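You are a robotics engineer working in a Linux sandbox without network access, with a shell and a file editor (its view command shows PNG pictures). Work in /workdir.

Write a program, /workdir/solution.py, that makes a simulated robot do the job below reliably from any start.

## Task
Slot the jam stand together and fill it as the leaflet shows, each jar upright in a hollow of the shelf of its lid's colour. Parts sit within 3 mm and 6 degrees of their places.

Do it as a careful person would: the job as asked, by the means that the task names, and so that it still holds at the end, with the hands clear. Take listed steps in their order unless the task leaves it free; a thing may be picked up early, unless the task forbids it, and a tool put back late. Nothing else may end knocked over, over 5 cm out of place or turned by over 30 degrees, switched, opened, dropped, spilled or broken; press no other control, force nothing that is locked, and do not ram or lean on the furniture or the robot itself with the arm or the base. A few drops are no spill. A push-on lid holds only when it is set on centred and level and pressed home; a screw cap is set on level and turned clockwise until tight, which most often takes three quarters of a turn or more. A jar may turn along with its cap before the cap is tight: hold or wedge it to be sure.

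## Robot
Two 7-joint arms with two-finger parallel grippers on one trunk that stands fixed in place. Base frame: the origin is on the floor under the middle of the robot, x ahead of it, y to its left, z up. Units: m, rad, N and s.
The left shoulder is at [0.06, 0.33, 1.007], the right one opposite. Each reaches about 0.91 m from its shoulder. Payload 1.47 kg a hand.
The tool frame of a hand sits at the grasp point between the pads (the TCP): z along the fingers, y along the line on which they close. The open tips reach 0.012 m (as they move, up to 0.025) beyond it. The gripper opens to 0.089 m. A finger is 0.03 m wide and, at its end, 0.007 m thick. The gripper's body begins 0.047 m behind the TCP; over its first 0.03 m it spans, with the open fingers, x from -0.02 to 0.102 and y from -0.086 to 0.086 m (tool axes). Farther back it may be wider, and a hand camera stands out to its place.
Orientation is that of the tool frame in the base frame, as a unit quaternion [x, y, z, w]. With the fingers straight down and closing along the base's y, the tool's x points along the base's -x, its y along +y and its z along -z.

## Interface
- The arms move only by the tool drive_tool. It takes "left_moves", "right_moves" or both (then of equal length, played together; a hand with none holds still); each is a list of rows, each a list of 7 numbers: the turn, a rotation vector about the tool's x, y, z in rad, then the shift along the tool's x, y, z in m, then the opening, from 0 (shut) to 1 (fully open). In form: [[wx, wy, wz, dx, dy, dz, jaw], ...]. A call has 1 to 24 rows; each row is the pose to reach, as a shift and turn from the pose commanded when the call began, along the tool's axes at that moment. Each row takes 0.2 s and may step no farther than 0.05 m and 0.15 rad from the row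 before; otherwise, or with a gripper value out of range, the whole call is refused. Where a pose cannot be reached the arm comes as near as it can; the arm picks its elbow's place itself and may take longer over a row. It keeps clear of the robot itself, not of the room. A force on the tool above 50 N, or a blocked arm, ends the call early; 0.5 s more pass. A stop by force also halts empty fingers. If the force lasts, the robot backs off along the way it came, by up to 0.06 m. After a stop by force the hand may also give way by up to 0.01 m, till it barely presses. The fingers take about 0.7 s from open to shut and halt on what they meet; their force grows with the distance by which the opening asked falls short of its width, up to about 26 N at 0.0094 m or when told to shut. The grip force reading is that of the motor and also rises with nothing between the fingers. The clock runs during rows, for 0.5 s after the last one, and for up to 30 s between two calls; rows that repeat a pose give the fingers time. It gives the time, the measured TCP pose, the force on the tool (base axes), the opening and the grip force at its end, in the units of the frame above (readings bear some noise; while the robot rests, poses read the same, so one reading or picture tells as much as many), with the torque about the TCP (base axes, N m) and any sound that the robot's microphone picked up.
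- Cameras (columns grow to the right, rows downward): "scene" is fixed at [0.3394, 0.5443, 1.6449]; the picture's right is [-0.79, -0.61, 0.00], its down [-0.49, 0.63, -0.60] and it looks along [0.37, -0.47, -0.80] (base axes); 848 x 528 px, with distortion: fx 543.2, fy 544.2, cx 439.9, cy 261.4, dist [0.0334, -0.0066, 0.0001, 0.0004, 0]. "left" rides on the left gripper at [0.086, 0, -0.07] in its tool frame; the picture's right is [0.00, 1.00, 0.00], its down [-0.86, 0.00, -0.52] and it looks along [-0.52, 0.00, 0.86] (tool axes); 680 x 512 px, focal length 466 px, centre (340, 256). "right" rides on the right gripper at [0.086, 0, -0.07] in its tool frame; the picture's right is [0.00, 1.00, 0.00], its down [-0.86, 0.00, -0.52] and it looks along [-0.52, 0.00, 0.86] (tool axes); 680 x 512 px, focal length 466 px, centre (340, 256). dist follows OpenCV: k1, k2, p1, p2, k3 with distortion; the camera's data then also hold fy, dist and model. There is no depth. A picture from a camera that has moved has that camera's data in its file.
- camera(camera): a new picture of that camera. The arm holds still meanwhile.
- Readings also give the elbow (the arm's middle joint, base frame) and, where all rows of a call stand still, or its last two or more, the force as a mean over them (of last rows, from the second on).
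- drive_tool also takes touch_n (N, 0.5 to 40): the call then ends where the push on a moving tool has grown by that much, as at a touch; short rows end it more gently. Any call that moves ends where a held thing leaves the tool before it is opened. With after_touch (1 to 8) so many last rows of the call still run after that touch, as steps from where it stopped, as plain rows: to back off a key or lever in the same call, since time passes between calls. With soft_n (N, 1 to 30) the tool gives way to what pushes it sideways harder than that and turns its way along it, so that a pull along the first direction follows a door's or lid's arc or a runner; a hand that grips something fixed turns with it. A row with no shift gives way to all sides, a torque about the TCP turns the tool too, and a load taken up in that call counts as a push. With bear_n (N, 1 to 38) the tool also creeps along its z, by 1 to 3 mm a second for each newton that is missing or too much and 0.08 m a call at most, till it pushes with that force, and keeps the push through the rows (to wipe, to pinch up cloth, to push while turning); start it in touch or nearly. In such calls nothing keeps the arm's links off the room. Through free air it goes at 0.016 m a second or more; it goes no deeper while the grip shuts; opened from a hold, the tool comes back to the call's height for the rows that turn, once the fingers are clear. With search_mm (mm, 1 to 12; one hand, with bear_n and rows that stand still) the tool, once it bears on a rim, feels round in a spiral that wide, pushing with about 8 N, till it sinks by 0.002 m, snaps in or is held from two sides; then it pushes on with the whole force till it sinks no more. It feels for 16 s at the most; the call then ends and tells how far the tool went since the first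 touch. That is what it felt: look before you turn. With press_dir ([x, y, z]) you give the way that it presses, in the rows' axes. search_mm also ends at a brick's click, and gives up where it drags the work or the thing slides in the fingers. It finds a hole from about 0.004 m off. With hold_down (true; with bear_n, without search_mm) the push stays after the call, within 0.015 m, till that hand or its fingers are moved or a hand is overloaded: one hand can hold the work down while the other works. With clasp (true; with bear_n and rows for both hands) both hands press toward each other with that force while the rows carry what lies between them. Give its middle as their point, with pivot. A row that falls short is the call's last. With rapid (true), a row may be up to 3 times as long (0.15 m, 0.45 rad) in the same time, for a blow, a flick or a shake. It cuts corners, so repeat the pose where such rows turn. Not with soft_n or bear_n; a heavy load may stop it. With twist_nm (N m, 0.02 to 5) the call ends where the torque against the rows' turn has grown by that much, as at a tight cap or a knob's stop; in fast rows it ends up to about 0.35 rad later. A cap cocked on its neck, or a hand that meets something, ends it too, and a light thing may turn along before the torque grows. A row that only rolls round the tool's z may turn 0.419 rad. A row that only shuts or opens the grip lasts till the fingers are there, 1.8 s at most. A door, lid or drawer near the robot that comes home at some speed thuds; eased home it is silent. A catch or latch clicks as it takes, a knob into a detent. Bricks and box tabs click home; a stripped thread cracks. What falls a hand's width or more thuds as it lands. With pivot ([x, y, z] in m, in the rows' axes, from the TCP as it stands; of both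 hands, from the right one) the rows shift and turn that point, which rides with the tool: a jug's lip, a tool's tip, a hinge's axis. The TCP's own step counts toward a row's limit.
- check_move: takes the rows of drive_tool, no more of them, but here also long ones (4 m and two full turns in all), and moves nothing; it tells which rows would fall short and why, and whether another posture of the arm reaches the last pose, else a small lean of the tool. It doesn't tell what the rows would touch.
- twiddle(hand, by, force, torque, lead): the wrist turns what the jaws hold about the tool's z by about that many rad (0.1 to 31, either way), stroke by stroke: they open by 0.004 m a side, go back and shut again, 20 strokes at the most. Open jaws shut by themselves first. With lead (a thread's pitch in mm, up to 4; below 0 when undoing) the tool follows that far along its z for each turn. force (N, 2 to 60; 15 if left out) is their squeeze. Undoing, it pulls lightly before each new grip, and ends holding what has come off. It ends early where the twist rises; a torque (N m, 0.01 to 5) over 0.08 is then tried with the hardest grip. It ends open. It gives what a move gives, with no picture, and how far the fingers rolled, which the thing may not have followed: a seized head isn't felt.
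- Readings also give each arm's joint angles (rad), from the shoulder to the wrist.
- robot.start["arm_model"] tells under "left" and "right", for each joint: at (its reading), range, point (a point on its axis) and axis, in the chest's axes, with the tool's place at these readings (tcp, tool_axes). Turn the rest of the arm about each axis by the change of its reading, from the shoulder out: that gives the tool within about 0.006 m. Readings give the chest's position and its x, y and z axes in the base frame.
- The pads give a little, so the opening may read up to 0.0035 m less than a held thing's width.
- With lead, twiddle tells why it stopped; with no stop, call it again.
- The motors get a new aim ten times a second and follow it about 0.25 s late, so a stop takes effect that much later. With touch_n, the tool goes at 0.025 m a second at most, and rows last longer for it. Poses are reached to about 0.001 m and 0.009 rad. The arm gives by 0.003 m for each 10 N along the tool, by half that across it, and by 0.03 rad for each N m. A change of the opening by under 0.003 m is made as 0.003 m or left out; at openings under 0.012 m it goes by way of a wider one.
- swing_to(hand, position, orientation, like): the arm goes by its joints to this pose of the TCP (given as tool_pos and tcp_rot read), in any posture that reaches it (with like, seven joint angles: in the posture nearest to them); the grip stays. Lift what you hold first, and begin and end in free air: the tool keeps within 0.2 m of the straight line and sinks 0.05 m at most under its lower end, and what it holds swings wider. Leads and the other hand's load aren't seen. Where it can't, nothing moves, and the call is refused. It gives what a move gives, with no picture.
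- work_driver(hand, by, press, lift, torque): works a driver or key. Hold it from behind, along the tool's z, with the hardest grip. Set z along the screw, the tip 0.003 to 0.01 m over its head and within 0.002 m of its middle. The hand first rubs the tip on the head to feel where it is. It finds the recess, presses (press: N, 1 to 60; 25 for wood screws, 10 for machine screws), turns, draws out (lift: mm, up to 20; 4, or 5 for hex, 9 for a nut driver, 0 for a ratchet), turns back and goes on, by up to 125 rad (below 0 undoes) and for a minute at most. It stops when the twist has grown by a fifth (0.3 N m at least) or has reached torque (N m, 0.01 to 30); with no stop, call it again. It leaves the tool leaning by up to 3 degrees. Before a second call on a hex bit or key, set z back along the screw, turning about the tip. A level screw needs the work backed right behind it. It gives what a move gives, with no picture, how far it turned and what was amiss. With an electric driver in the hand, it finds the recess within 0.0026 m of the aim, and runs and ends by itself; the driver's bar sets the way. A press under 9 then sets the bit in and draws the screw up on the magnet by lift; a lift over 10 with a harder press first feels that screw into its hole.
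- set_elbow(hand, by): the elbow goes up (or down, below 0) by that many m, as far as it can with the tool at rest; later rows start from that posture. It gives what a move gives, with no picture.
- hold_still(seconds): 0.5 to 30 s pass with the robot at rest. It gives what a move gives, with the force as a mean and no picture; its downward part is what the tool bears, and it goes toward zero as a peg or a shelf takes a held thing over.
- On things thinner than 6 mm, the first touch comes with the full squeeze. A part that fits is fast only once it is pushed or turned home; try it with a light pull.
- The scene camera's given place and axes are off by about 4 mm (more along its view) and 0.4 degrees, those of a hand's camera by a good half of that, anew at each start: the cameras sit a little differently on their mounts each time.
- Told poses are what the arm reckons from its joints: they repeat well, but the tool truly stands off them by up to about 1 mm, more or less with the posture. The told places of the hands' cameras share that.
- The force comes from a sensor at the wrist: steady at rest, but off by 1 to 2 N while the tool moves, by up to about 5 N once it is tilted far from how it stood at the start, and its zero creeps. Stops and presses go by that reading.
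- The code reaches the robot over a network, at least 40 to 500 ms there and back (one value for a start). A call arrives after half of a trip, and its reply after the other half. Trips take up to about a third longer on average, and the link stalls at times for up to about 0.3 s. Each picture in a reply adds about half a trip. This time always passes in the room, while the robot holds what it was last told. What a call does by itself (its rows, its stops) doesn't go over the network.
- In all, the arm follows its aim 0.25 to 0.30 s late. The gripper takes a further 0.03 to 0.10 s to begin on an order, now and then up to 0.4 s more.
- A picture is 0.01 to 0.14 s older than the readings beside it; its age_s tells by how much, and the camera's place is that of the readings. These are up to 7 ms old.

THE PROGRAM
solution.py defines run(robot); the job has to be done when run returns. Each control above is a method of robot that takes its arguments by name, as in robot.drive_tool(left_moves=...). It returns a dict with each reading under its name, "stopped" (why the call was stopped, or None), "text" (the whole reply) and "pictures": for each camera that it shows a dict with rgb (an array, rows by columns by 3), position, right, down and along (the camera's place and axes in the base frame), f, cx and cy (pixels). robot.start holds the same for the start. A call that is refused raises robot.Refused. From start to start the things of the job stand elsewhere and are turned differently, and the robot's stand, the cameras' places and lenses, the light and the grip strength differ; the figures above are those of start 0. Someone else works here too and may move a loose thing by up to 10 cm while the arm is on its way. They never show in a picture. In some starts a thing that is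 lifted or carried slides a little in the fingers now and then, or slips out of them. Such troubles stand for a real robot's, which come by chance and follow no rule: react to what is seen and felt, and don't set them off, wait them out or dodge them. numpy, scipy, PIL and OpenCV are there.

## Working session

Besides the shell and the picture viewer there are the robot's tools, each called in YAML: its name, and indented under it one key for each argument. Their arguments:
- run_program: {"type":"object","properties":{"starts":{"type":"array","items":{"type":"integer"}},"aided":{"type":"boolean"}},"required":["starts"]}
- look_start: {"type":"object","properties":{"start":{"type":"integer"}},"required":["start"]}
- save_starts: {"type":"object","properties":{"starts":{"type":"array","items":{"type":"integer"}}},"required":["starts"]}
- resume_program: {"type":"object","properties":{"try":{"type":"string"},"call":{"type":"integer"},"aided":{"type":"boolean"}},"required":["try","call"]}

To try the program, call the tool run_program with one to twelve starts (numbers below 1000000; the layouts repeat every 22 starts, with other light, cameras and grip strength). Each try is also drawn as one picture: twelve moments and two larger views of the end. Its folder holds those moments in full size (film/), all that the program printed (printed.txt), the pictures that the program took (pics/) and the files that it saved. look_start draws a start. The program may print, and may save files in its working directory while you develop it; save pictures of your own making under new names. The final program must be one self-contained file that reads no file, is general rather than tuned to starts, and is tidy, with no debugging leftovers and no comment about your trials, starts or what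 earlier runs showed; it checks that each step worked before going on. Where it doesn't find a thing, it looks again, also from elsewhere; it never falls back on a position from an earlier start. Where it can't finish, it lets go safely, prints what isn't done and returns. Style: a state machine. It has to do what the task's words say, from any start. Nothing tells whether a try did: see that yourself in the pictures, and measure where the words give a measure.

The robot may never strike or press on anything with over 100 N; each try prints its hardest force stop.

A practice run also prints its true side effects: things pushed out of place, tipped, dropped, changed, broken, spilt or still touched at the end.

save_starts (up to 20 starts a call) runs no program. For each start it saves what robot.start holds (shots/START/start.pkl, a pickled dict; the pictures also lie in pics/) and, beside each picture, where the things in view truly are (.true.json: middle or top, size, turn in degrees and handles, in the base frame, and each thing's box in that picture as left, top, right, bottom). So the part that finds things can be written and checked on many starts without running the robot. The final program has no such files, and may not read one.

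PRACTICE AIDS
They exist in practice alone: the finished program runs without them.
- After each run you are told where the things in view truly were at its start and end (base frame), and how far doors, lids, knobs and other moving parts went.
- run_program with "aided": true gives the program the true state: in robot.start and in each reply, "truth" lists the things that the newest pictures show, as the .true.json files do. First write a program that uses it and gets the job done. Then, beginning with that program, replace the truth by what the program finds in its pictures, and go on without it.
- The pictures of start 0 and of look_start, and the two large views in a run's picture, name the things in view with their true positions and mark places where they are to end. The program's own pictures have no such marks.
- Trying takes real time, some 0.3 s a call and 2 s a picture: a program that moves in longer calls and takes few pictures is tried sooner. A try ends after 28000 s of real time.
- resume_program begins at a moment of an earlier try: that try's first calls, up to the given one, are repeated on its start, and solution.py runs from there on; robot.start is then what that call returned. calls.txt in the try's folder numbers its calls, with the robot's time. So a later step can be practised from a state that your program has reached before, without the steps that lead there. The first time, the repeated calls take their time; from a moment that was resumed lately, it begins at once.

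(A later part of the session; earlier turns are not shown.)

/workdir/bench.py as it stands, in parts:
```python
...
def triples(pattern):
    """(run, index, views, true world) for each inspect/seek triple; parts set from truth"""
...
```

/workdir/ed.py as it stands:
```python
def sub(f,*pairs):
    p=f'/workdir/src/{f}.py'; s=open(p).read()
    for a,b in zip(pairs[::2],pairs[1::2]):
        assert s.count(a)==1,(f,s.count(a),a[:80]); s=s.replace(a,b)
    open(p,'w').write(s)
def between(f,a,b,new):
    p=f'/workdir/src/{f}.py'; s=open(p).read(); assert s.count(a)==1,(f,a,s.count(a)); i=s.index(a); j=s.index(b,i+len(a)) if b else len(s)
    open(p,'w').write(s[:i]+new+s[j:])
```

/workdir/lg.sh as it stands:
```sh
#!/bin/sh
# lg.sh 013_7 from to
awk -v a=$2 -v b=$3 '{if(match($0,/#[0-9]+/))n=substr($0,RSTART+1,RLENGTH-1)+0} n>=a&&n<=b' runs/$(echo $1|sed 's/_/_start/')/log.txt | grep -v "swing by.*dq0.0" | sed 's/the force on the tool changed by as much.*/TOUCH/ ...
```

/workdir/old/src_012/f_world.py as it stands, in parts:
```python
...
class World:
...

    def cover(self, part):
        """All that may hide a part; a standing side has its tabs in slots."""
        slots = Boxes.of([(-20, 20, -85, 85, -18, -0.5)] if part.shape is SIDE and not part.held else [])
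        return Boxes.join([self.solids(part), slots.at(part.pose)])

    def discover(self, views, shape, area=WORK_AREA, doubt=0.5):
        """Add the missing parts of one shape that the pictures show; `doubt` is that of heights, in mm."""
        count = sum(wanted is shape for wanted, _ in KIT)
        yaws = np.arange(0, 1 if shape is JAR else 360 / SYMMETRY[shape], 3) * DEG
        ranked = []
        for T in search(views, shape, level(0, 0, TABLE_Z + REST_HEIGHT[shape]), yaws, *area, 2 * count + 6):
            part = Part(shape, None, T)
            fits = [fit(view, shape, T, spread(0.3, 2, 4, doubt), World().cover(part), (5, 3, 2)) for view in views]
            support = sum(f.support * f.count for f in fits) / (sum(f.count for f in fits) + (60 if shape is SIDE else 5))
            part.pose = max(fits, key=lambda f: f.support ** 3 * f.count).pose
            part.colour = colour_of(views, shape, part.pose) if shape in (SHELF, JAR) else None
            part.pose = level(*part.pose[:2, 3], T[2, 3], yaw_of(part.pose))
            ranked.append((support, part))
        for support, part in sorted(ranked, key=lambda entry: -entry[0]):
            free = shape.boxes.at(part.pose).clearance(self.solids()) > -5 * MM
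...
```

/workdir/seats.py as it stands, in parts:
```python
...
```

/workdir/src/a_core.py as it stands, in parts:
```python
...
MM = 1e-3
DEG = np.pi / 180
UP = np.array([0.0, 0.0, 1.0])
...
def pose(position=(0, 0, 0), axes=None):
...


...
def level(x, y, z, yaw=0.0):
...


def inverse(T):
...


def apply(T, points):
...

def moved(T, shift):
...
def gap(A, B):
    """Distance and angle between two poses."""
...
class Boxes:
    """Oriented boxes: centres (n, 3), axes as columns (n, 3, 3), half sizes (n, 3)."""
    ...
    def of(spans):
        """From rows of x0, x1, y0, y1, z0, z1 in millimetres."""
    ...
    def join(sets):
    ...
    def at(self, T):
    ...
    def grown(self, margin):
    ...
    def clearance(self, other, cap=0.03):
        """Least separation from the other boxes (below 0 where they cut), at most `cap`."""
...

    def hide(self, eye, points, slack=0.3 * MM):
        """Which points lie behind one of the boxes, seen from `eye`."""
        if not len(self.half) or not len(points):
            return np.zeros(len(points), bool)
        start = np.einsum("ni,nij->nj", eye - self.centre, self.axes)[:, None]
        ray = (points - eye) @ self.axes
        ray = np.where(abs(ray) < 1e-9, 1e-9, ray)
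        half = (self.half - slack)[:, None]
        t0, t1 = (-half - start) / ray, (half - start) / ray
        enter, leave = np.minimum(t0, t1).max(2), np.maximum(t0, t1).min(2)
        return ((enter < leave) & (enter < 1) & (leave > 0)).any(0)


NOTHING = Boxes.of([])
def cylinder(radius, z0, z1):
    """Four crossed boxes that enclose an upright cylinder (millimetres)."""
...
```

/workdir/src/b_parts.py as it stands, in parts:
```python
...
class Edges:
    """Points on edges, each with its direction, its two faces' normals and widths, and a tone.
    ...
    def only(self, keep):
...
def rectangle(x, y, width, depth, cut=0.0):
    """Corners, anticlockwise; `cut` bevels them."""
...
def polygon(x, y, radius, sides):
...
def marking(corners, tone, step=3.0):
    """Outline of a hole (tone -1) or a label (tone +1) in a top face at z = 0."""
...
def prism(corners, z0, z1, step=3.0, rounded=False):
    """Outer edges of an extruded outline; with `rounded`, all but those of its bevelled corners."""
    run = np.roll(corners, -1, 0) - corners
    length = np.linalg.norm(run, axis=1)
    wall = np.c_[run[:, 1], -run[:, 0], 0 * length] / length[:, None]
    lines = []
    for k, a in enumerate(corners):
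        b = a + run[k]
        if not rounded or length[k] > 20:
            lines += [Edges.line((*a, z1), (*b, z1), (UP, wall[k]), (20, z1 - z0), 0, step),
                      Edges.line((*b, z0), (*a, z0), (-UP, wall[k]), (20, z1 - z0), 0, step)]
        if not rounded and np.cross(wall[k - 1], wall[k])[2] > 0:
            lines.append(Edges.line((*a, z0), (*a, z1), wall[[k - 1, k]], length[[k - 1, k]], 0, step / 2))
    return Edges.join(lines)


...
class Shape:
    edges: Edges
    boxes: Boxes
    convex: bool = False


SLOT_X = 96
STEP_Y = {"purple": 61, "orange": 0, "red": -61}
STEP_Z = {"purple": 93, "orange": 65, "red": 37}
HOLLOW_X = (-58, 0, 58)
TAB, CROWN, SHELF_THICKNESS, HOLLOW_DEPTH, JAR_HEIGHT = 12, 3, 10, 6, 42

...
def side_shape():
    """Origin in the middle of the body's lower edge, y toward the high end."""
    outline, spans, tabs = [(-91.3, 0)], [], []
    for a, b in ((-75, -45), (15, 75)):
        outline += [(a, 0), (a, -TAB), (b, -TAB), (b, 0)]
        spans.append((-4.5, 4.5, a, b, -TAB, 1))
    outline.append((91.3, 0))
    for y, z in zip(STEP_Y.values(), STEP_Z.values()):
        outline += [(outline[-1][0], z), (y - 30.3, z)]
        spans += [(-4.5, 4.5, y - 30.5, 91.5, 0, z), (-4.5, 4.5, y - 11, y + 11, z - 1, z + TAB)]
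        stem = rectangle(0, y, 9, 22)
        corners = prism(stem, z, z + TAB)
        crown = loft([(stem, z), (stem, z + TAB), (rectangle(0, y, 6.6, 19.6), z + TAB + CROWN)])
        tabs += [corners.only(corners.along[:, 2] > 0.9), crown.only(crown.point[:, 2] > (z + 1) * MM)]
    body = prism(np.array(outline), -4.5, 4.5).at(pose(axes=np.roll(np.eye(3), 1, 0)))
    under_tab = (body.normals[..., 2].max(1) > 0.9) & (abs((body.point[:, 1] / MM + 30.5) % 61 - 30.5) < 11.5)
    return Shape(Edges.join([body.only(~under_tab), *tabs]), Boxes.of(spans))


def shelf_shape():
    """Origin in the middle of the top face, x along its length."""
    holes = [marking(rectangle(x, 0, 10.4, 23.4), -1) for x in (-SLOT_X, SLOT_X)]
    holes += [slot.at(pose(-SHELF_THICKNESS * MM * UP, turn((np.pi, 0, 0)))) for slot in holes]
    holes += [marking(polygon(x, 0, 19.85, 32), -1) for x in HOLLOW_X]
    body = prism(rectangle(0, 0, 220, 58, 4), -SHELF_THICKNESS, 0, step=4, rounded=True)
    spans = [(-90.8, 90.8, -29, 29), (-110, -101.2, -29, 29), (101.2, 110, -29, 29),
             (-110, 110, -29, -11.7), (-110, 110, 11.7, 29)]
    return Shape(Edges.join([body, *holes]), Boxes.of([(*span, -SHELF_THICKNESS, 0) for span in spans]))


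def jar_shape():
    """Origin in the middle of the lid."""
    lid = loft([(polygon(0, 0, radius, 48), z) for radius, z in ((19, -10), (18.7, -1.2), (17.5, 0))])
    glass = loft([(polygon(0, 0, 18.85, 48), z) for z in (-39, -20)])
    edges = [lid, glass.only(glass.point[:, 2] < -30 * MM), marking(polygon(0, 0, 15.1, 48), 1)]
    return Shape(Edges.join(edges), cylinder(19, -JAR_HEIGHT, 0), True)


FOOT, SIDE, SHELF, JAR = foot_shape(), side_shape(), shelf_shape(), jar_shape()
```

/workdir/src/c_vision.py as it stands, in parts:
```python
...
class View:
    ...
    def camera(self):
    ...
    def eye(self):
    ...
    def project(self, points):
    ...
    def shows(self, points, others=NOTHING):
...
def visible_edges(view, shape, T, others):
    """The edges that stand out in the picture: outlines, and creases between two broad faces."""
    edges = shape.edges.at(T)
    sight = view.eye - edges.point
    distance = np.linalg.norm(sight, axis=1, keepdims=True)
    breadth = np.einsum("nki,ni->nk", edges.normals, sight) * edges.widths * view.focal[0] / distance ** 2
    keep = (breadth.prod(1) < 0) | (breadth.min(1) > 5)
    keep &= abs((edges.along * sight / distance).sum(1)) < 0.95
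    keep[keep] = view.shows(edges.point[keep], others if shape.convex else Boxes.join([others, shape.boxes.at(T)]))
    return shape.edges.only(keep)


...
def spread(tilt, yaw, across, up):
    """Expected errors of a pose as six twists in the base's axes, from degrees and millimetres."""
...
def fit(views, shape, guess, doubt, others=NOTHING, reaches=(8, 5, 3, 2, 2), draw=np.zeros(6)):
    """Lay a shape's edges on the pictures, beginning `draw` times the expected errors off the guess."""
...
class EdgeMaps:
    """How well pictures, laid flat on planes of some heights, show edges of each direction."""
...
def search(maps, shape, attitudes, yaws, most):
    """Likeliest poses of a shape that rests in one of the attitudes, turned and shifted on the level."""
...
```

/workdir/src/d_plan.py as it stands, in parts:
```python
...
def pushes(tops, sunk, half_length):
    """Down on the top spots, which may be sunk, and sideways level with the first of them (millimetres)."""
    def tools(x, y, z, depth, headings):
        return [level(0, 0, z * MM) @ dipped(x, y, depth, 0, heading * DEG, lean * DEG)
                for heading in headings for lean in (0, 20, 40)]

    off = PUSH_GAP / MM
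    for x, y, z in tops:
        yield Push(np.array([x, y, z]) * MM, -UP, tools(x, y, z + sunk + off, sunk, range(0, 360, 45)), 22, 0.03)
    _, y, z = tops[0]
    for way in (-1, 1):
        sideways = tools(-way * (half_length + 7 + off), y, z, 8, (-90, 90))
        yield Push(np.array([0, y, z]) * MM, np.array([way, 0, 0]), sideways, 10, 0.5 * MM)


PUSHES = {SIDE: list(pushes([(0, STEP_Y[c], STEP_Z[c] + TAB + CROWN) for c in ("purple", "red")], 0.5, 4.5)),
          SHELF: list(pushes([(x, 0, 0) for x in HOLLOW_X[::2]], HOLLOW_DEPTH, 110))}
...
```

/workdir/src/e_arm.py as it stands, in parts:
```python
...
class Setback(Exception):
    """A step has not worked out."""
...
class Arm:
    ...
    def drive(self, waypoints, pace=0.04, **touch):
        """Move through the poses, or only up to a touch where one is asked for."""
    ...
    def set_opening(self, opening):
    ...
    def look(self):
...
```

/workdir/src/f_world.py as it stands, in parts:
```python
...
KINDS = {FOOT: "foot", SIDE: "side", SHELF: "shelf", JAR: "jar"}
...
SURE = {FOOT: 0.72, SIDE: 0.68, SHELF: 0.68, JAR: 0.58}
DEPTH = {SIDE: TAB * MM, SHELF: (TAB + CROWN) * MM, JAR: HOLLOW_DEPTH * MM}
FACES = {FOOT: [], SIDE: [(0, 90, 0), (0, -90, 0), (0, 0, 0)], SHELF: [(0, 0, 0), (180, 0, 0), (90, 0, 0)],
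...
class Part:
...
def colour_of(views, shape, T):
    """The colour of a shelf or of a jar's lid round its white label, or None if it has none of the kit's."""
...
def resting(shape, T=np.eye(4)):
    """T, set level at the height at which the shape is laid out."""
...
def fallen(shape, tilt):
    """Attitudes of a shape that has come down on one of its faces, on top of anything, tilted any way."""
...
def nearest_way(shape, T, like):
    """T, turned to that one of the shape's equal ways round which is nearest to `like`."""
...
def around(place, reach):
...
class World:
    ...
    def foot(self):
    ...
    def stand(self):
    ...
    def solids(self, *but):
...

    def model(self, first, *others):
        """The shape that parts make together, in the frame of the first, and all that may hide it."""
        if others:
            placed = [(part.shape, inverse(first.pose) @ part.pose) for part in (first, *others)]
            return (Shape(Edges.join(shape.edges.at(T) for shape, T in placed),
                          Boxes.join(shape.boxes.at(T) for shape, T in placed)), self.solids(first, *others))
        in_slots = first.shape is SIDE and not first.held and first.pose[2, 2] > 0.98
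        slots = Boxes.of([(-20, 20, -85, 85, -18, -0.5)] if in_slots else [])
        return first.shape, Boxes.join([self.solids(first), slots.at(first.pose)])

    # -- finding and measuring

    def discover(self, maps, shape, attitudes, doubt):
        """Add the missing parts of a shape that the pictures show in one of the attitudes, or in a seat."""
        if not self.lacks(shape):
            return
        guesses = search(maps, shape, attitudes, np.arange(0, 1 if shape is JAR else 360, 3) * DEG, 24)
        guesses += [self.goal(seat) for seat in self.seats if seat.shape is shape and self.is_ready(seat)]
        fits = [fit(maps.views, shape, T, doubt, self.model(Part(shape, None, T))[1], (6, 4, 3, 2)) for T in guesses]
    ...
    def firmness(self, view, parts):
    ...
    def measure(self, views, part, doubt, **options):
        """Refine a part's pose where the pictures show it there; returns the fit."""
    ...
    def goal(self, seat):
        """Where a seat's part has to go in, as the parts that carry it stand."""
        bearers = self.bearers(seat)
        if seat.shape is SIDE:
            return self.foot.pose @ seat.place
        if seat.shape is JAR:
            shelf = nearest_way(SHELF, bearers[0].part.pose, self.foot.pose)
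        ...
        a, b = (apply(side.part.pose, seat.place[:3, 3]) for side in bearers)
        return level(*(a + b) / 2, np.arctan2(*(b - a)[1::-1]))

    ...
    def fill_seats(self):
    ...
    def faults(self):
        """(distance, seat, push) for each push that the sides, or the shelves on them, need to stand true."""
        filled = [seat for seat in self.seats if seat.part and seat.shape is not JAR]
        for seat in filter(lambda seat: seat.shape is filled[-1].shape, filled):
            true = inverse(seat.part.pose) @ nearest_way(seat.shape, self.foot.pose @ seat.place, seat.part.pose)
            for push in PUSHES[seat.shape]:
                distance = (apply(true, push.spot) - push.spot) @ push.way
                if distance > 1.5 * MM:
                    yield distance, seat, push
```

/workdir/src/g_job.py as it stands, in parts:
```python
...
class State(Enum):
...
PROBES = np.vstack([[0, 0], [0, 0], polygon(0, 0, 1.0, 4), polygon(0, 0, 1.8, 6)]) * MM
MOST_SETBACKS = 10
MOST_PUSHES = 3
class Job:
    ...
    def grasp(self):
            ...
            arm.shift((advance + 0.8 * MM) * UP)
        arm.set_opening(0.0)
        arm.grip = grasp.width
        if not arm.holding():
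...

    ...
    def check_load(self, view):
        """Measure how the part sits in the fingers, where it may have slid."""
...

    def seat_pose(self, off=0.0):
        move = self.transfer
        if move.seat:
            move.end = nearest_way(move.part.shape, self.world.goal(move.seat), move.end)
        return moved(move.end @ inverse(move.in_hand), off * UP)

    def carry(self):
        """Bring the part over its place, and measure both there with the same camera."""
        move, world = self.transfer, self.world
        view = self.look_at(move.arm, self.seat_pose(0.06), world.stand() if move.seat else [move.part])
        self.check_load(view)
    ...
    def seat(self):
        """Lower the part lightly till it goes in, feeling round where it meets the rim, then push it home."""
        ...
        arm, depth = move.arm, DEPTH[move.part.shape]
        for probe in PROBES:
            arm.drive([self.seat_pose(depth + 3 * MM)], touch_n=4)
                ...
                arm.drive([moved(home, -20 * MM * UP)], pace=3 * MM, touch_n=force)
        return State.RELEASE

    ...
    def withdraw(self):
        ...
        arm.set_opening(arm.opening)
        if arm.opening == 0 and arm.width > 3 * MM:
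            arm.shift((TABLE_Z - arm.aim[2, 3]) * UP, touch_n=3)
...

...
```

```bash
cd /workdir && ./lg.sh 014_9 207 262 | grep -v "fit \|pic\|swing" | cut -c1-140 | grep -A8 "^PRESS" | head -48
```

```text
PRESS #207 t450
!! press [('7.9', 'purple shelf', [np.int64(-1), np.int64(0), np.int64(0)]), ('5.9', 'orange shelf', [np.int64(-1), np.int64(0), np.int64(0)
  #208 t459 r n22  at[776.1 -170.1 971.7] err[0.1 0.1 -0.3] F[0.9 -0.2 1.8] w0.0  [0.4 0.7 -0.3 1.1 0.1 1.0 0.3]
  #211 t463 r n7  at[775.6 -170.3 916.8] err[-0.3 0.1 -0.3] F[0.9 -0.6 1.6] w0.0  
  #212 t465 r n1 T3 at[776.0 -170.6 891.3] err[0.1 -0.2 -0.8] F[0.4 -0.2 1.8] w0.0  
  #213 t466 r n1 T10 at[776.6 -158.8 892.1] err[-0.1 0.3 0.0] F[0.9 -0.2 1.7] w0.0  
  #214 t468 r n1  at[776.0 -170.3 892.1] err[0.1 0.1 0.0] F[0.8 0.1 1.8] w0.0  
  #215 t469 r n3  at[775.6 -170.6 972.5] err[-0.3 -0.2 0.4] F[0.6 -0.2 1.8] w0.0  
INSPECT #215 t469
--
PRESS #223 t487
!! press [('5.4', 'purple shelf', [np.int64(-1), np.int64(0), np.int64(0)]), ('6.1', 'orange shelf', [np.int64(-1), np.int64(0), np.int64(0)
  #224 t501 r n22  at[717.5 -156.8 940.2] err[-0.1 0.2 -0.6] F[0.2 0.1 0.3] w0.0  [0.4 0.8 -0.3 0.9 0.2 1.4 0.3]
  #227 t506 r n7  at[717.8 -157.8 885.9] err[0.1 0.1 0.2] F[0.4 0.4 0.5] w0.0  
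  #228 t508 r n1 T3 at[718.1 -158.0 861.4] err[0.4 -0.1 0.7] F[0.3 0.5 0.7] w0.0  TOUCH
  #229 t509 r n1 T10 at[718.8 -149.0 862.2] err[0.3 -0.7 1.1] F[0.6 -1.9 1.3] w0.0  
  #230 t511 r n1  at[718.2 -157.8 861.5] err[0.5 0.1 0.8] F[0.3 1.1 1.8] w0.0  
  #231 t512 r n3  at[717.4 -158.1 939.8] err[-0.3 -0.2 -0.9] F[0.5 0.2 -0.5] w0.0  
INSPECT #231 t512
--
PRESS #239 t529
!! press [('5.4', 'purple shelf', [np.int64(-1), np.int64(0), np.int64(0)]), ('6.2', 'orange shelf', [np.int64(-1), np.int64(0), np.int64(0)
  #240 t539 r n22  at[717.4 -156.3 941.1] err[-0.5 -0.2 0.7] F[0.2 0.3 0.3] w0.0  [0.4 0.9 -0.3 0.9 0.3 1.4 0.2]
  #243 t543 r n7  at[718.2 -156.9 885.0] err[0.3 0.1 -0.3] F[0.0 0.3 0.1] w0.0  
  #244 t545 r n1 T3 at[718.3 -157.2 861.5] err[0.4 -0.2 1.2] F[-0.5 0.2 1.7] w0.0  
  #245 t547 r n1 T10 at[719.0 -149.0 861.9] err[0.3 -1.7 1.6] F[-0.7 -2.5 3.4] w0.0  
  #246 t548 r n1  at[717.8 -156.9 861.2] err[-0.1 0.1 0.9] F[0.2 1.4 2.2] w0.0  
  #247 t550 r n3  at[717.9 -157.4 939.9] err[-0.0 -0.4 -0.4] F[-0.4 0.6 -0.1] w0.0  
INSPECT #247 t550
--
PRESS #255 t567
!! press [('8.6', 'purple shelf', [np.float64(-0.0), np.float64(-0.0), np.float64(-1.0)]), ('1.9', 'purple shelf', [np.float64(-0.0), np.flo
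  #256 t580 r n17  at[789.0 12.9 992.0] err[-0.2 0.4 -0.2] F[2.2 -0.7 3.3] w0.0  [0.4 0.8 0.0 1.1 0.4 0.5 -0.6]
  #259 t584 r n7  at[789.1 13.2 936.9] err[-0.1 0.6 -0.4] F[1.9 -0.6 3.2] w0.0  
  #260 t586 r n1 T3 at[789.0 12.9 911.6] err[-0.2 0.3 -0.7] F[1.9 -0.2 3.5] w0.0  
  #261 t590 r n1 T22 at[790.8 13.2 895.1] err[1.5 -1.8 24.3] F[1.7 -1.2 5.5] w0.0  TOUCH
  #262 t591 r n1  at[789.3 12.5 911.4] err[0.1 -0.1 -0.9] F[1.6 -0.2 3.7] w0.0  
```

```bash
cd /workdir && cp -r src old/src_014 && python3 - <<'E'
from ed import *
sub('b_parts',
'STEP_Z = {"purple": 93, "orange": 65, "red": 37}','STEP_Z = {"purple": 92.3, "orange": 64.3, "red": 36.3}',
'TAB, CROWN, SHELF_THICKNESS, HOLLOW_DEPTH, JAR_HEIGHT = 12, 3, 10, 6, 42','TAB, STEM, CROWN = 12, 10.7, 2.5\nSHELF_THICKNESS, HOLLOW_DEPTH, JAR_HEIGHT = 10, 6, 42',
'z - 1, z + TAB)]','z - 1, z + STEM)]','prism(stem, z, z + TAB)','prism(stem, z, z + STEM)',
'(stem, z + TAB), (rectangle(0, y, 6.6, 19.6), z + TAB + CROWN)','(stem, z + STEM), (rectangle(0, y, 6.6, 19.6), z + STEM + CROWN)',
'marking(polygon(x, 0, 19.85, 32), -1)','marking(polygon(x, 0, 20, 16), -1, 2.5)',
'(UP, wall[k]), (20, z1 - z0)','(UP, wall[k]), (50, z1 - z0)','(-UP, wall[k]), (20, z1 - z0)','(-UP, wall[k]), (50, z1 - z0)')
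sub('c_vision',
'''    """The edges that stand out in the picture: outlines, and creases between two broad faces."""''',
'''    """The edges that stand out in the picture: outlines and creases, but none beside a narrow strip."""''',
'''    keep = (breadth.prod(1) < 0) | (breadth.min(1) > 5)
''','''    keep = (breadth.prod(1) < 0) & (abs(breadth.max(1) - 3.2) > 1.8) | (breadth.min(1) > 5)
''')
sub('d_plan','STEP_Z[c] + TAB + CROWN','STEP_Z[c] + STEM + CROWN')
sub('f_world','SHELF: (TAB + CROWN) * MM','SHELF: (STEM + CROWN) * MM')
between('f_world','    def model(self, first','    # -- finding and measuring','''    def cover(self, part):
        """All that may hide a part's edges, or crowd them as a tab does its slot's."""
        in_slots = part.shape is SIDE and not part.held and part.pose[2, 2] > 0.98
        slots = Boxes.of([(-20, 20, -85, 85, -18, -0.5)] if in_slots else [])
        others = self.solids(part).at(pose(-MM * UP)).grown(np.array([2, 2, 0]) * MM)
        return Boxes.join([others, slots.at(part.pose)])

    def model(self, first, *others):
        """The shape that parts make together, in the frame of the first, and all that may hide it."""
        if not others:
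            return first.shape, self.cover(first)
        placed = [(part.shape, inverse(first.pose) @ part.pose) for part in (first, *others)]
        edges = Edges.join(shape.edges.at(T) for shape, T in placed)
        tabs = Boxes.join(shape.boxes.at(T).grown(3 * MM) for shape, T in placed if shape in (SIDE, JAR))
        filled = (edges.tone < 0) & tabs.contain(edges.point)
        return (Shape(edges.only(~filled), Boxes.join(shape.boxes.at(T) for shape, T in placed)),
                self.solids(first, *others))

''')
sub('a_core','''    def hide(self, eye''','''    def contain(self, points):
        return (abs((points - self.centre[:, None]) @ self.axes) < self.half[:, None]).all(2).any(0)

    def hide(self, eye''')
E
python3 tmp/y3.py | awk 'NR%2==1'
```

```text
start1 28 [25, 42, 30]  -7.0:0.49  -0.4:0.96  -0.4:0.96  -0.4:0.96  -0.3:0.96  -0.3:0.96   9.9:0.48 [-1.3 -0.1]
start1 34 [12, 0, 0]  -7.7:0.55  -0.3:0.96  -0.1:0.96   0.0:0.96   0.4:0.95   3.7:0.52   6.1:0.46 [-1.5  0. ]
start11 28 [15, 36, 24]  -8.5:0.37   0.3:0.93   0.4:0.93   0.4:0.93   0.4:0.93   0.4:0.93   7.0:0.37 [0.7 0.3]
start11 47 [18, 36, 23]  -4.4:0.36   0.4:0.93   0.4:0.93   0.5:0.93   0.5:0.93   0.5:0.93   7.9:0.35 [0.6 0.2]
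start11 62 [1, 2, 18] -10.3:0.46  -0.1:0.86   0.0:0.86   0.1:0.86   1.8:0.62   1.9:0.62   7.9:0.34 [0.4 0.1]
start11 69 [0, 5, 11]  -9.0:0.42   0.4:0.97   0.4:0.97   0.5:0.97   0.5:0.97   0.5:0.97   8.4:0.38 [ 0.6 -0. ]
start2 42 [6, 22, 6]  -5.5:0.36  -1.3:0.61  -0.9:0.59  -0.0:0.69   0.1:0.68   0.3:0.69  10.3:0.37 [-0.1  0.3]
start2 108 [2, 8, 2]  -9.0:0.33  -2.7:0.61  -2.0:0.56  -0.1:0.68   1.7:0.64   1.8:0.64  10.6:0.35 [ 1.4 -0.2]
start3 37 [6, 23, 6]  -3.9:0.45  -0.6:0.96  -0.5:0.96  -0.4:0.98   0.5:0.58   1.9:0.54   6.1:0.29 [0.2 0.2]
start3 50 [0, 11, 0]  -5.2:0.38  -2.6:0.64  -2.5:0.63  -0.3:0.98   1.9:0.60   2.0:0.60   8.3:0.33 [ 0.2 -0.1]
start3 58 [0, 11, 1]  -2.9:0.63  -2.8:0.61  -2.7:0.61  -0.6:0.98   1.6:0.59   1.7:0.60  10.2:0.30 [0.3 0.1]
start5 11 [84, 75, 86]  -1.6:0.95  -1.6:0.95  -1.5:0.95  -1.5:0.95  -1.5:0.95  -1.5:0.95  12.3:0.37 [0.3 0. ]
start5 35 [29, 19, 47]  -5.3:0.40  -0.6:0.90  -0.6:0.90  -0.5:0.90  -0.5:0.90  -0.5:0.90   8.8:0.34 [1.1 0.2]
start5 48 [19, 14, 33]  -6.8:0.36  -0.6:0.92  -0.6:0.92  -0.5:0.92  -0.5:0.92  -0.5:0.91   8.9:0.36 [ 1.1 -0. ]
start5 61 [0, 0, 13]  -9.2:0.37  -0.9:0.96  -0.8:0.96  -0.6:0.96  -0.5:0.96   1.5:0.57   7.0:0.32 [ 1.2 -0. ]
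start7 28 [12, 30, 6]  -4.2:0.49  -1.8:0.57  -1.7:0.58  -1.1:0.71  -1.0:0.76   1.4:0.52   9.4:0.32 [-1.2 -0. ]
start7 46 [0, 12, 0] -14.0:0.43  -2.7:0.58  -2.4:0.63  -1.4:0.62   2.0:0.59   2.0:0.60  11.3:0.40 [-1.3  0.1]
start7 107 [2, 12, 3] -13.8:0.47  -1.9:0.80  -1.8:0.81  -1.7:0.79   1.5:0.57   1.6:0.55  11.6:0.43 [-1.4 -0.2]
start9 37 [6, 34, 14]  -9.9:0.39  -3.7:0.45   0.7:0.96   0.8:0.96   2.4:0.54   2.8:0.55   5.8:0.43 [1.7 0.3]
start9 47 [0, 11, 21]  -9.0:0.36  -1.4:0.79  -1.2:0.75  -1.1:0.73  -0.9:0.65   4.8:0.44  10.2:0.42 [ 1.1 -0.2]
start9 55 [0, 12, 3]  -7.6:0.43  -0.7:0.97  -0.6:0.97  -0.5:0.97   2.2:0.60   4.6:0.55  10.3:0.38 [1.2 0.3]
start9 63 [2, 12, 3]  -6.9:0.40  -0.3:0.97  -0.2:0.97  -0.1:0.97   2.0:0.67   2.0:0.68  10.0:0.41 [1.2 0.3]
start9 71 [2, 12, 3]  -6.4:0.49  -0.3:0.96  -0.2:0.97  -0.0:0.97   2.1:0.65   2.3:0.64   8.4:0.36 [1.1 0.2]
```

```bash
cd /workdir && python3 - <<'E'
from ed import *
sub('b_parts','''    convex: bool = False
''','''    convex: bool = False
    glossy: bool = False    # a wall that shows as a narrow strip mirrors what lies behind it
''','for span in spans]))\n\n\ndef jar','for span in spans]), glossy=True)\n\n\ndef jar','cylinder(19, -JAR_HEIGHT, 0), True)','cylinder(19, -JAR_HEIGHT, 0), convex=True)')
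sub('c_vision',
'''outlines and creases, but none beside a narrow strip."""''','''outlines, and creases between two broad faces."""''',
'''    keep = (breadth.prod(1) < 0) & (abs(breadth.max(1) - 3.2) > 1.8) | (breadth.min(1) > 5)
''','''    mirroring = shape.glossy & (breadth.max(1) > 1.4) & (breadth.max(1) < 5)
    keep = (breadth.prod(1) < 0) & ~mirroring | (breadth.min(1) > 5)
''')
E
python3 tmp/y3.py | awk 'NR%2==1'
```

```text
start1 28 [25, 42, 30]  -7.1:0.46  -0.4:0.95  -0.4:0.95  -0.4:0.95  -0.3:0.95  -0.3:0.95   9.8:0.49 [-1.3 -0.2]
start1 34 [12, 4, 0]  -7.7:0.57  -0.1:0.97  -0.0:0.97   0.1:0.97   0.2:0.97   3.8:0.53   6.0:0.47 [-1.3  0.2]
start11 28 [15, 36, 24]  -8.7:0.37   0.3:0.92   0.4:0.92   0.4:0.92   0.4:0.92   0.4:0.92   7.1:0.36 [0.6 0.2]
start11 47 [18, 36, 24] -10.6:0.40   0.4:0.93   0.4:0.93   0.5:0.93   0.5:0.93   0.5:0.93   8.0:0.35 [0.6 0.1]
start11 62 [1, 24, 18] -11.8:0.38   0.4:0.89   0.4:0.89   0.5:0.89   0.5:0.89   4.0:0.56   8.0:0.33 [0.4 0.1]
start11 69 [7, 5, 11] -10.9:0.39  -6.0:0.34   0.4:0.94   0.5:0.94   0.5:0.94   0.5:0.94   8.4:0.39 [ 0.5 -0.1]
start2 42 [38, 22, 37]  -4.1:0.53  -0.4:0.73  -0.3:0.73  -0.3:0.73  -0.3:0.73  -0.3:0.73  10.8:0.34 [-0.1  0.3]
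start2 108 [33, 9, 33]  -3.7:0.59  -0.1:0.75  -0.1:0.75  -0.1:0.75  -0.0:0.75  -0.0:0.75   9.3:0.29 [ 1.4 -0.4]
start3 37 [38, 23, 38]  -2.9:0.61  -0.1:0.97  -0.1:0.97  -0.1:0.97  -0.1:0.97  -0.1:0.97   4.2:0.48 [0.2 0.3]
start3 50 [31, 11, 31]  -3.4:0.63  -0.2:0.97  -0.2:0.97  -0.2:0.97  -0.2:0.97  -0.2:0.97   6.0:0.31 [ 0.2 -0.2]
start3 58 [31, 11, 32]  -3.3:0.66  -0.5:0.97  -0.5:0.97  -0.5:0.97  -0.5:0.97  -0.5:0.97   9.0:0.24 [0.3 0. ]
start5 11 [84, 84, 86]  -1.5:0.94  -1.5:0.94  -1.5:0.94  -1.5:0.94  -1.5:0.95  -1.5:0.95  12.3:0.37 [0.3 0. ]
start5 35 [25, 46, 45]  -2.9:0.49  -0.4:0.92  -0.4:0.91  -0.3:0.91  -0.3:0.91  -0.3:0.91   8.7:0.37 [1.1 0.1]
start5 48 [19, 41, 32]  -5.1:0.32  -0.4:0.92  -0.4:0.92  -0.4:0.92  -0.4:0.92  -0.4:0.92   8.9:0.41 [ 1.1 -0.2]
start5 61 [8, 28, 13] -10.3:0.37  -0.4:0.95  -0.4:0.95  -0.3:0.95  -0.3:0.95  -0.3:0.95   7.1:0.37 [ 1.1 -0.1]
start7 28 [44, 33, 38]  -3.2:0.65  -3.1:0.63  -0.3:0.96  -0.3:0.96  -0.3:0.96  -0.2:0.96  11.4:0.36 [-1.3  0. ]
start7 46 [31, 12, 31]  -3.3:0.77  -3.2:0.74  -0.4:0.96  -0.4:0.96  -0.4:0.96   2.7:0.52  11.6:0.40 [-1.3  0. ]
start7 107 [33, 12, 33]  -3.5:0.68  -0.5:0.83  -0.5:0.84  -0.5:0.83  -0.5:0.84  -0.4:0.84  11.7:0.47 [-1.7  0.1]
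start9 37 [38, 34, 46] -10.0:0.36  -1.7:0.57   0.7:0.95   0.7:0.96   0.7:0.96   0.8:0.96   5.8:0.46 [1.6 0.2]
start9 47 [2, 11, 53]  -9.2:0.36  -2.8:0.57   0.1:0.90   0.1:0.90   0.1:0.90   0.1:0.90   7.4:0.37 [ 1.  -0.3]
start9 55 [31, 12, 35]  -7.3:0.40  -2.1:0.57   0.1:0.96   0.1:0.96   0.1:0.96   0.1:0.95  10.2:0.36 [1.2 0.1]
start9 63 [34, 12, 35]  -7.0:0.41  -0.0:0.95  -0.0:0.95   0.0:0.95   0.0:0.95   0.0:0.95  10.5:0.37 [1.2 0.1]
start9 71 [34, 12, 35]  -7.9:0.39  -2.1:0.57   0.3:0.95   0.3:0.95   0.3:0.95   0.3:0.95   8.5:0.35 [1.1 0.1]
```

```bash
cd /workdir && for r in 013_start0 013_start10; do grep -B7 "!! CARRY" runs/$r/log.txt | cut -c1-160; grep "found" runs/$r/log.txt; done; ./lg.sh 014_5 33 41; grep -h "!!" runs/01[234]*/log.txt | cut -c1-50 | sort | uniq -c | sort -rn | grep -v press | head
```

```text
  #111 t215 l n2 T3 at[726.1 242.7 791.3] err[0.2 -0.7 0.2] F[0.3 -0.1 -0.1] w70.3  
  #112 t217 l n2  at[725.2 243.5 791.7] err[-0.7 0.1 0.6] F[0.0 -0.1 0.4] w58.0  
  #113 pic 28 left
     fit shelf n122 s0.91 d[0.0 0.1 0.7 -0.3 1.4 -0.1]
  #114 t219 l n1  at[726.1 243.4 811.6] err[0.2 0.0 0.5] F[0.2 0.0 0.1] w56.1  
CARRY #114 t219
  #115 t219 l n25  at[726.1 243.3 816.5] err[-26.2 255.8 -133.9] F[0.4 -0.3 0.2] w0.0  the held thing left the tool; the command [0.1 0.6 -0.0 1.9 0.1 0.1 -0.1]
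!! CARRY: the part left the fingers
     found purple shelf at[728.1 243.7 773.3] z[0.0 -0.1 100.0]
  #179 t309 l n2 T3 at[749.4 146.7 789.7] err[-0.1 -0.2 0.2] F[0.1 0.6 -0.4] w70.3  
  #180 t311 l n2  at[749.5 146.9 789.7] err[-0.0 0.0 0.2] F[0.4 0.5 -0.5] w58.1  
  #181 pic 42 left
     fit shelf n113 s0.85 d[-0.0 0.0 -1.1 -0.1 -0.3 -0.1]
  #182 t313 l n1  at[749.5 146.9 809.5] err[-0.0 0.0 0.0] F[-0.2 0.6 -1.0] w58.1  
CARRY #182 t313
  #183 t316 l n12  at[728.9 61.1 849.7] err[-0.0 0.5 -0.1] F[-0.1 0.7 -0.6] w4.3  the held thing left the tool; the command [0.4 0.8 0.0 1.4 -0.1 0.6 0.2]
!! CARRY: the part left the fingers
     found red shelf at[738.5 83.2 772.3] z[-0.2 0.3 100.0]
  #33 pic 9 left
  mounts ['[-1.0 1.8 -3.6 -1.8 0.2 -1.2]', '[-1.4 -0.2 1.5 0.6 -0.3 -4.4]']
PLAN #33 t76
  == side right cost 1.5 lean 30 at[12.3 -0.0 90.2] w22 from[706.3 43.7 768.4] to[750.8 -149.7 770.0] 
APPROACH #33 t76
  #34 t79 l n4  at[706.3 220.8 1099.3] err[-0.0 -0.2 -0.7] F[0.3 -0.2 -0.4] w88.8  
  #35 t82 l swing by[-377.0 358.7 50.8] dq1.5 off0.0 
  #36 t84 l n5  at[329.6 579.7 1150.3] err[-0.4 -0.3 0.3] F[0.1 -0.2 -0.1] w88.8  
  #37 t86 r swing by[348.5 596.6 -49.6] dq1.2 off0.3 
  #38 t89 r n12  at[704.4 30.7 969.1] err[-0.1 0.3 0.7] F[0.1 0.0 0.2] w30.0  [0.1 0.9 0.6 1.0 0.0 1.1 -1.1]
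  #40 pic 10 right
     fit side n131 s0.61 d[0.3 0.5 1.0 0.8 0.1 -0.1]
!! APPROACH: the side is not where it was
RECOVER #40 t90
  #41 t92 r n2  at[704.3 30.7 968.5] err[-0.2 0.3 0.1] F[0.2 0.0 0.2] w30.0  
      7 !! The stand is built and filled.
      4 !! SEAT: the part left the fingers
      4 !! Not done: still to be put in: red shelf, purple
      4 !! APPROACH: the side is not where it was
      3 !! RECOVER: the arm fell short
      2 !! SEEK: the arm fell short
      2 !! CARRY: the part left the fingers
      1 !! t 954.2 MB 495
      1 !! t 889.2 MB 494
      1 !! t 841.9 MB 493
```

```bash
cd /workdir && cat > tmp/y7.py <<'E'
exec(open('/workdir/bench.py').read())
cv2.setNumThreads(1)
rng=np.random.default_rng(1); R=[]; part=int(sys.argv[1])
def interior(views,shape,T,cov):
    b=shape.boxes; k=rng.choice(len(b.half),150,p=b.half.prod(1)/b.half.prod(1).sum()); P=apply(T,b.centre[k]+np.einsum('nij,nj->ni',b.axes[k],(b.half[k]-2*MM)*rng.uniform(-1,1,(150,3))))
    C=[v.rgb[tuple(v.project(P[v.shows(P,cov)]).round().astype(int).T[::-1])] for v in views]; return C
for n,(run,i,vs,W) in enumerate(triples('014_start*')):
    if n%4!=part*2 and not (run=='014_start1' and part==0): continue
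    for p in W.parts: W.measure(vs,p,spread(3,1,1.5,1.5))
    c=np.mean([v.eye+v.camera[:3,2]*(v.eye[2]-.8)/-v.camera[2,2] for v in vs],0); area=around(c,.2)
    for shape in(SHELF,SIDE,JAR):
        near=[p for p in W.parts if p.shape is shape and abs(p.pose[:2,3]-c[:2]).max()<.18]; W.fill_seats()
        near=[p for p in near if not(shape is SIDE and len(W.stand())>4)]
        gone=near[rng.integers(len(near))] if near and rng.random()<.8 else None; keep=W.parts; W.parts=[p for p in keep if p is not gone]
        maps = EdgeMaps(vs, area, (2 if shape is JAR else 4) * MM, 0.05 if shape is JAR else 0.16, NOTHING); t0=time.time()
        for tilt in (-1,0,10,20,32,45):
            G=search(maps,shape,fallen(shape,tilt*DEG) if tilt>=0 else [resting(shape)],np.arange(0, 1 if shape is JAR else 360, 3) * DEG,24)
            for T in G:
                cov=W.cover(Part(shape,None,T)); f=fit(vs,shape,T,spread(5,3,4,8) if tilt>=0 else spread(.3,2,4,.5),cov,(6,4,3,2))
                if f.support<.4: continue
                true=bool(gone) and np.dot(gap(nearest_way(shape,f.pose,gone.pose),gone.pose),(1,.05))<.006
                R.append(dict(run=run,i=i,kind=KINDS[shape],true=true,s=f.support,n=f.count,tilt=tilt,col=colour_of(vs,shape,f.pose),free=shape.boxes.at(f.pose).clearance(W.solids()),firm=sum(firmness(v,shape,f.pose,cov) for v in vs),T=f.pose,gone=gone and gone.pose,C=interior(vs,shape,f.pose,cov)))
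        R.append(dict(run=run,i=i,kind=KINDS[shape],true=False,s=0,n=0,gone=gone and gone.pose,t=time.time()-t0)); W.parts=keep
    pickle.dump(R,open(f'/workdir/tmp/cand{part}.pkl','wb'))
E
(OMP_NUM_THREADS=1 python3 tmp/y7.py 0 & OMP_NUM_THREADS=1 python3 tmp/y7.py 1; wait) 2>&1 | tail -5
```

```text
Still running in the background as job /tmp/bash_jobs.1000/eaf6bcdd4072 (pid 16059).
```

```bash
cd /workdir && python3 seats.py '014*' jar | cut -c1-110 | awk 'NR%2==0'; python3 seats.py '014*' side | cut -c1-120
```

```text
014_2 pur l10w38: T3(0.3,-0.3,0.9) T8(0.5,-0.5,0.9) [-1.1 0.2 0.2]
014_2 ora l20w38: T3(0.0,-0.6,-0.7) [-0.3 0.4 0.7]
014_2 ora r10w38: T3(0.3,-0.1,0.2) [0.1 -0.4 -0.5]
014_2 red l10w38: T3(0.2,-0.4,0.4) [-0.1 0.4 0.6]
014_3 pur r10w38: T3(0.3,0.5,-0.1) [0.6 0.5 -0.6]
014_3 pur r10w38: T3(-0.3,0.2,0.9) T8(0.1,0.7,0.7) [0.8 -0.3 -0.9]
014_3 ora r20w38: T3(0.2,0.5,-0.1) [0.4 -0.0 -0.5]
014_3 red r20w38: T3(0.1,0.0,-0.6) [1.0 0.1 1.0]
014_3 red r10w38: T3(0.4,-0.2,0.5) [1.8 -0.6 -0.4]
014_5 pur r10w38: T3(0.3,-0.0,0.9) T8(1.2,-0.0,0.9) [-1.0 -0.6 -0.5]
014_5 ora r10w38: T3(0.1,-0.4,0.6) [-0.8 0.2 -0.5]
014_5 ora r10w38: T3(0.4,-0.2,0.2) [-0.4 0.2 -0.8]
014_5 red r10w38: T3(-0.4,-0.0,0.6) [0.4 -0.5 -0.4]
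014_7 pur r20w38: T3(-0.0,0.4,-0.2) [1.1 0.5 -1.0]
014_7 pur r10w38: T3(-0.1,0.4,0.3) [0.9 -0.4 -1.3]
014_7 ora r10w38: T3(0.4,-0.4,0.2) [1.2 0.1 -1.2]
014_7 red r20w38: T3(0.3,0.7,-0.2) [-0.2 0.1 -1.1]
014_7 red r10w38: T3(-0.1,0.0,0.4) [0.3 -0.4 -1.6]
014_1 sid r30w9: T3(0.1,0.1,-0.5) [-0.4 0.1 -0.4]
014_1 sid r15w9: T3(-0.1,-0.2,5.6) T8(0.3,-0.4,-1.1) [-0.0 0.3 -0.7]
014_11 sid l30w9: T3(0.0,-0.2,4.9) T8(-0.9,-1.6,-0.5) [0.0 1.7 0.1]
014_11 sid r15w9: T3(0.6,-0.2,3.8) T8(1.2,0.0,-2.0) [-1.0 0.1 -0.0]
014_2 sid r0w9: T3(-0.5,-0.2,5.4) T8(0.3,0.5,-0.3) [-1.1 -0.2 0.5]
014_2 sid r15w9: T3(0.3,-0.0,4.7) T8(0.4,0.4,-1.4) [-0.3 0.1 -0.4]
014_3 sid r30w9: T3(-0.2,-0.2,3.5) T8(0.5,0.0,-0.8) [0.1 0.3 0.1]
014_3 sid r15w9: T3(-0.5,-0.2,1.0) T8(0.4,0.3,-0.7) [-0.2 0.5 -0.4]
014_5 sid r30w22: !! APPROACH: the side is not where it wa
014_5 sid r45w22: T3(-0.4,0.2,3.1) T8(0.4,-0.1,-0.5) [-2.3 -0.5 -0.2]
014_5 sid l15w9: T3(-0.2,-0.2,4.1) T8(0.4,-0.4,-1.5) [-0.6 0.5 -0.4]
014_7 sid r30w9: T3(-0.0,0.2,1.6) T8(0.6,0.4,-0.9) [-0.2 -0.0 -0.6]
014_7 sid l15w9: T3(-0.0,0.3,-0.8) [0.0 0.3 -0.5]
014_8 sid l30w22: T3(0.3,0.5,4.8) T8(1.1,0.4,-0.6) !! CHECK: the stand is not where it was
014_8 sid l45w22: T3(-0.6,-0.6,11.6) T3(-0.7,-0.4,12.0) T3(-0.1,-1.5,13.9) T3(-0.8,0.6,12.3) T3(-1.2,0.4,12.0) !! SEAT: 
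014_8 sid l30w9: !! APPROACH: the side is not where it wa !! SEEK: the arm fell short
014_8 sid l15w9: !! APPROACH: the side is not where it wa !! SEEK: the arm fell short
014_8 sid l30w22: !! APPROACH: the side is not where it wa
014_9 sid l30w9: T3(0.2,0.1,4.3) T8(0.5,-0.1,-1.6) [0.4 0.4 -0.5]
014_9 sid l15w9: T3(0.3,0.1,2.9) T8(0.4,-0.2,-0.7) [0.6 0.1 -0.3]
```

```bash
cd /workdir && python3 - <<'E'
from ed import *
sub('g_job',
'''        arm.set_opening(0.0)
        arm.grip = grasp.width''','''        arm.set_opening(max(grasp.width - SQUEEZE, 0.0))
        arm.grip = grasp.width''',
'MOST_SETBACKS = 10','''SQUEEZE = 10 * MM
HOME_PUSHES = {SIDE: [(8, 0.8 * MM), (14, 2.5 * MM)], SHELF: [(8, 0.8 * MM), (13, 1.4 * MM)], JAR: [(6, 2.2 * MM)]}
MOST_SETBACKS = 10''',
'if arm.opening == 0 and arm.width > 3 * MM:','if arm.width > arm.opening + 4 * MM:',
'''    def seat_pose(self, off=0.0):
        move = self.transfer
        if move.seat:
            move.end = nearest_way(move.part.shape, self.world.goal(move.seat), move.end)
        return moved(move.end @ inverse(move.in_hand), off * UP)
''','''    def seat_pose(self, off=0.0):
        """The tool's pose with the part home, or above that; there a shelf keeps off the step behind it."""
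        move = self.transfer
        shift = off * UP
        if move.seat:
            move.end = nearest_way(move.part.shape, self.world.goal(move.seat), move.end)
            if off and move.part.shape is SHELF:
                shift -= 5 * MM * self.world.foot.pose[:3, 1]
        return moved(move.end @ inverse(move.in_hand), shift)
''')
between('g_job','        for probe in PROBES:','        return State.RELEASE','''
        def lower(force, slack):
            if arm.pose[2, 3] - home[2, 3] > slack:
                arm.drive([moved(home, -20 * MM * UP)], pace=3 * MM, touch_n=force)
            return arm.pose[2, 3] - home[2, 3] <= slack

        for probe in PROBES:
            arm.drive([self.seat_pose(depth + 4 * MM)], touch_n=3)
            self.check_load(arm.look())
            home = moved(self.seat_pose(), (*probe, 0))
            arm.drive([moved(home, (depth + 3 * MM) * UP)], pace=3 * MM)
            if lower(3, depth - 3 * MM) or lower(5, depth - 3 * MM):
                break
            arm.drive([moved(home, (depth + 4 * MM) * UP)])
        else:
            raise Setback(f"the {move.part} does not go in")
        for force, slack in HOME_PUSHES[move.part.shape]:
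            lower(force, slack)
''')
sub('d_plan','np.array([way, 0, 0]), sideways, 10, 0.5 * MM)','np.array([way, 0, 0]), sideways, 10, 0.2 * MM)')
sub('f_world','''        return level(*(a + b) / 2, np.arctan2(*(b - a)[1::-1]))''','''        return level(*(a + b)[:2] / 2, (self.foot.pose @ seat.place)[2, 3], np.arctan2(*(b - a)[1::-1]))''',
'''                if distance > 1.5 * MM:
''','''                if distance > 1.5 * MM and (push.way[2] or seat.colour in (None, "purple")):
''','''that the sides, or the shelves on them, need to stand true."""''','''that the sides, or the shelves on them, need to stand true.

        A sway of the whole stand is taken out at the top shelf.
        """''')
E
```

```text
(no output)
```

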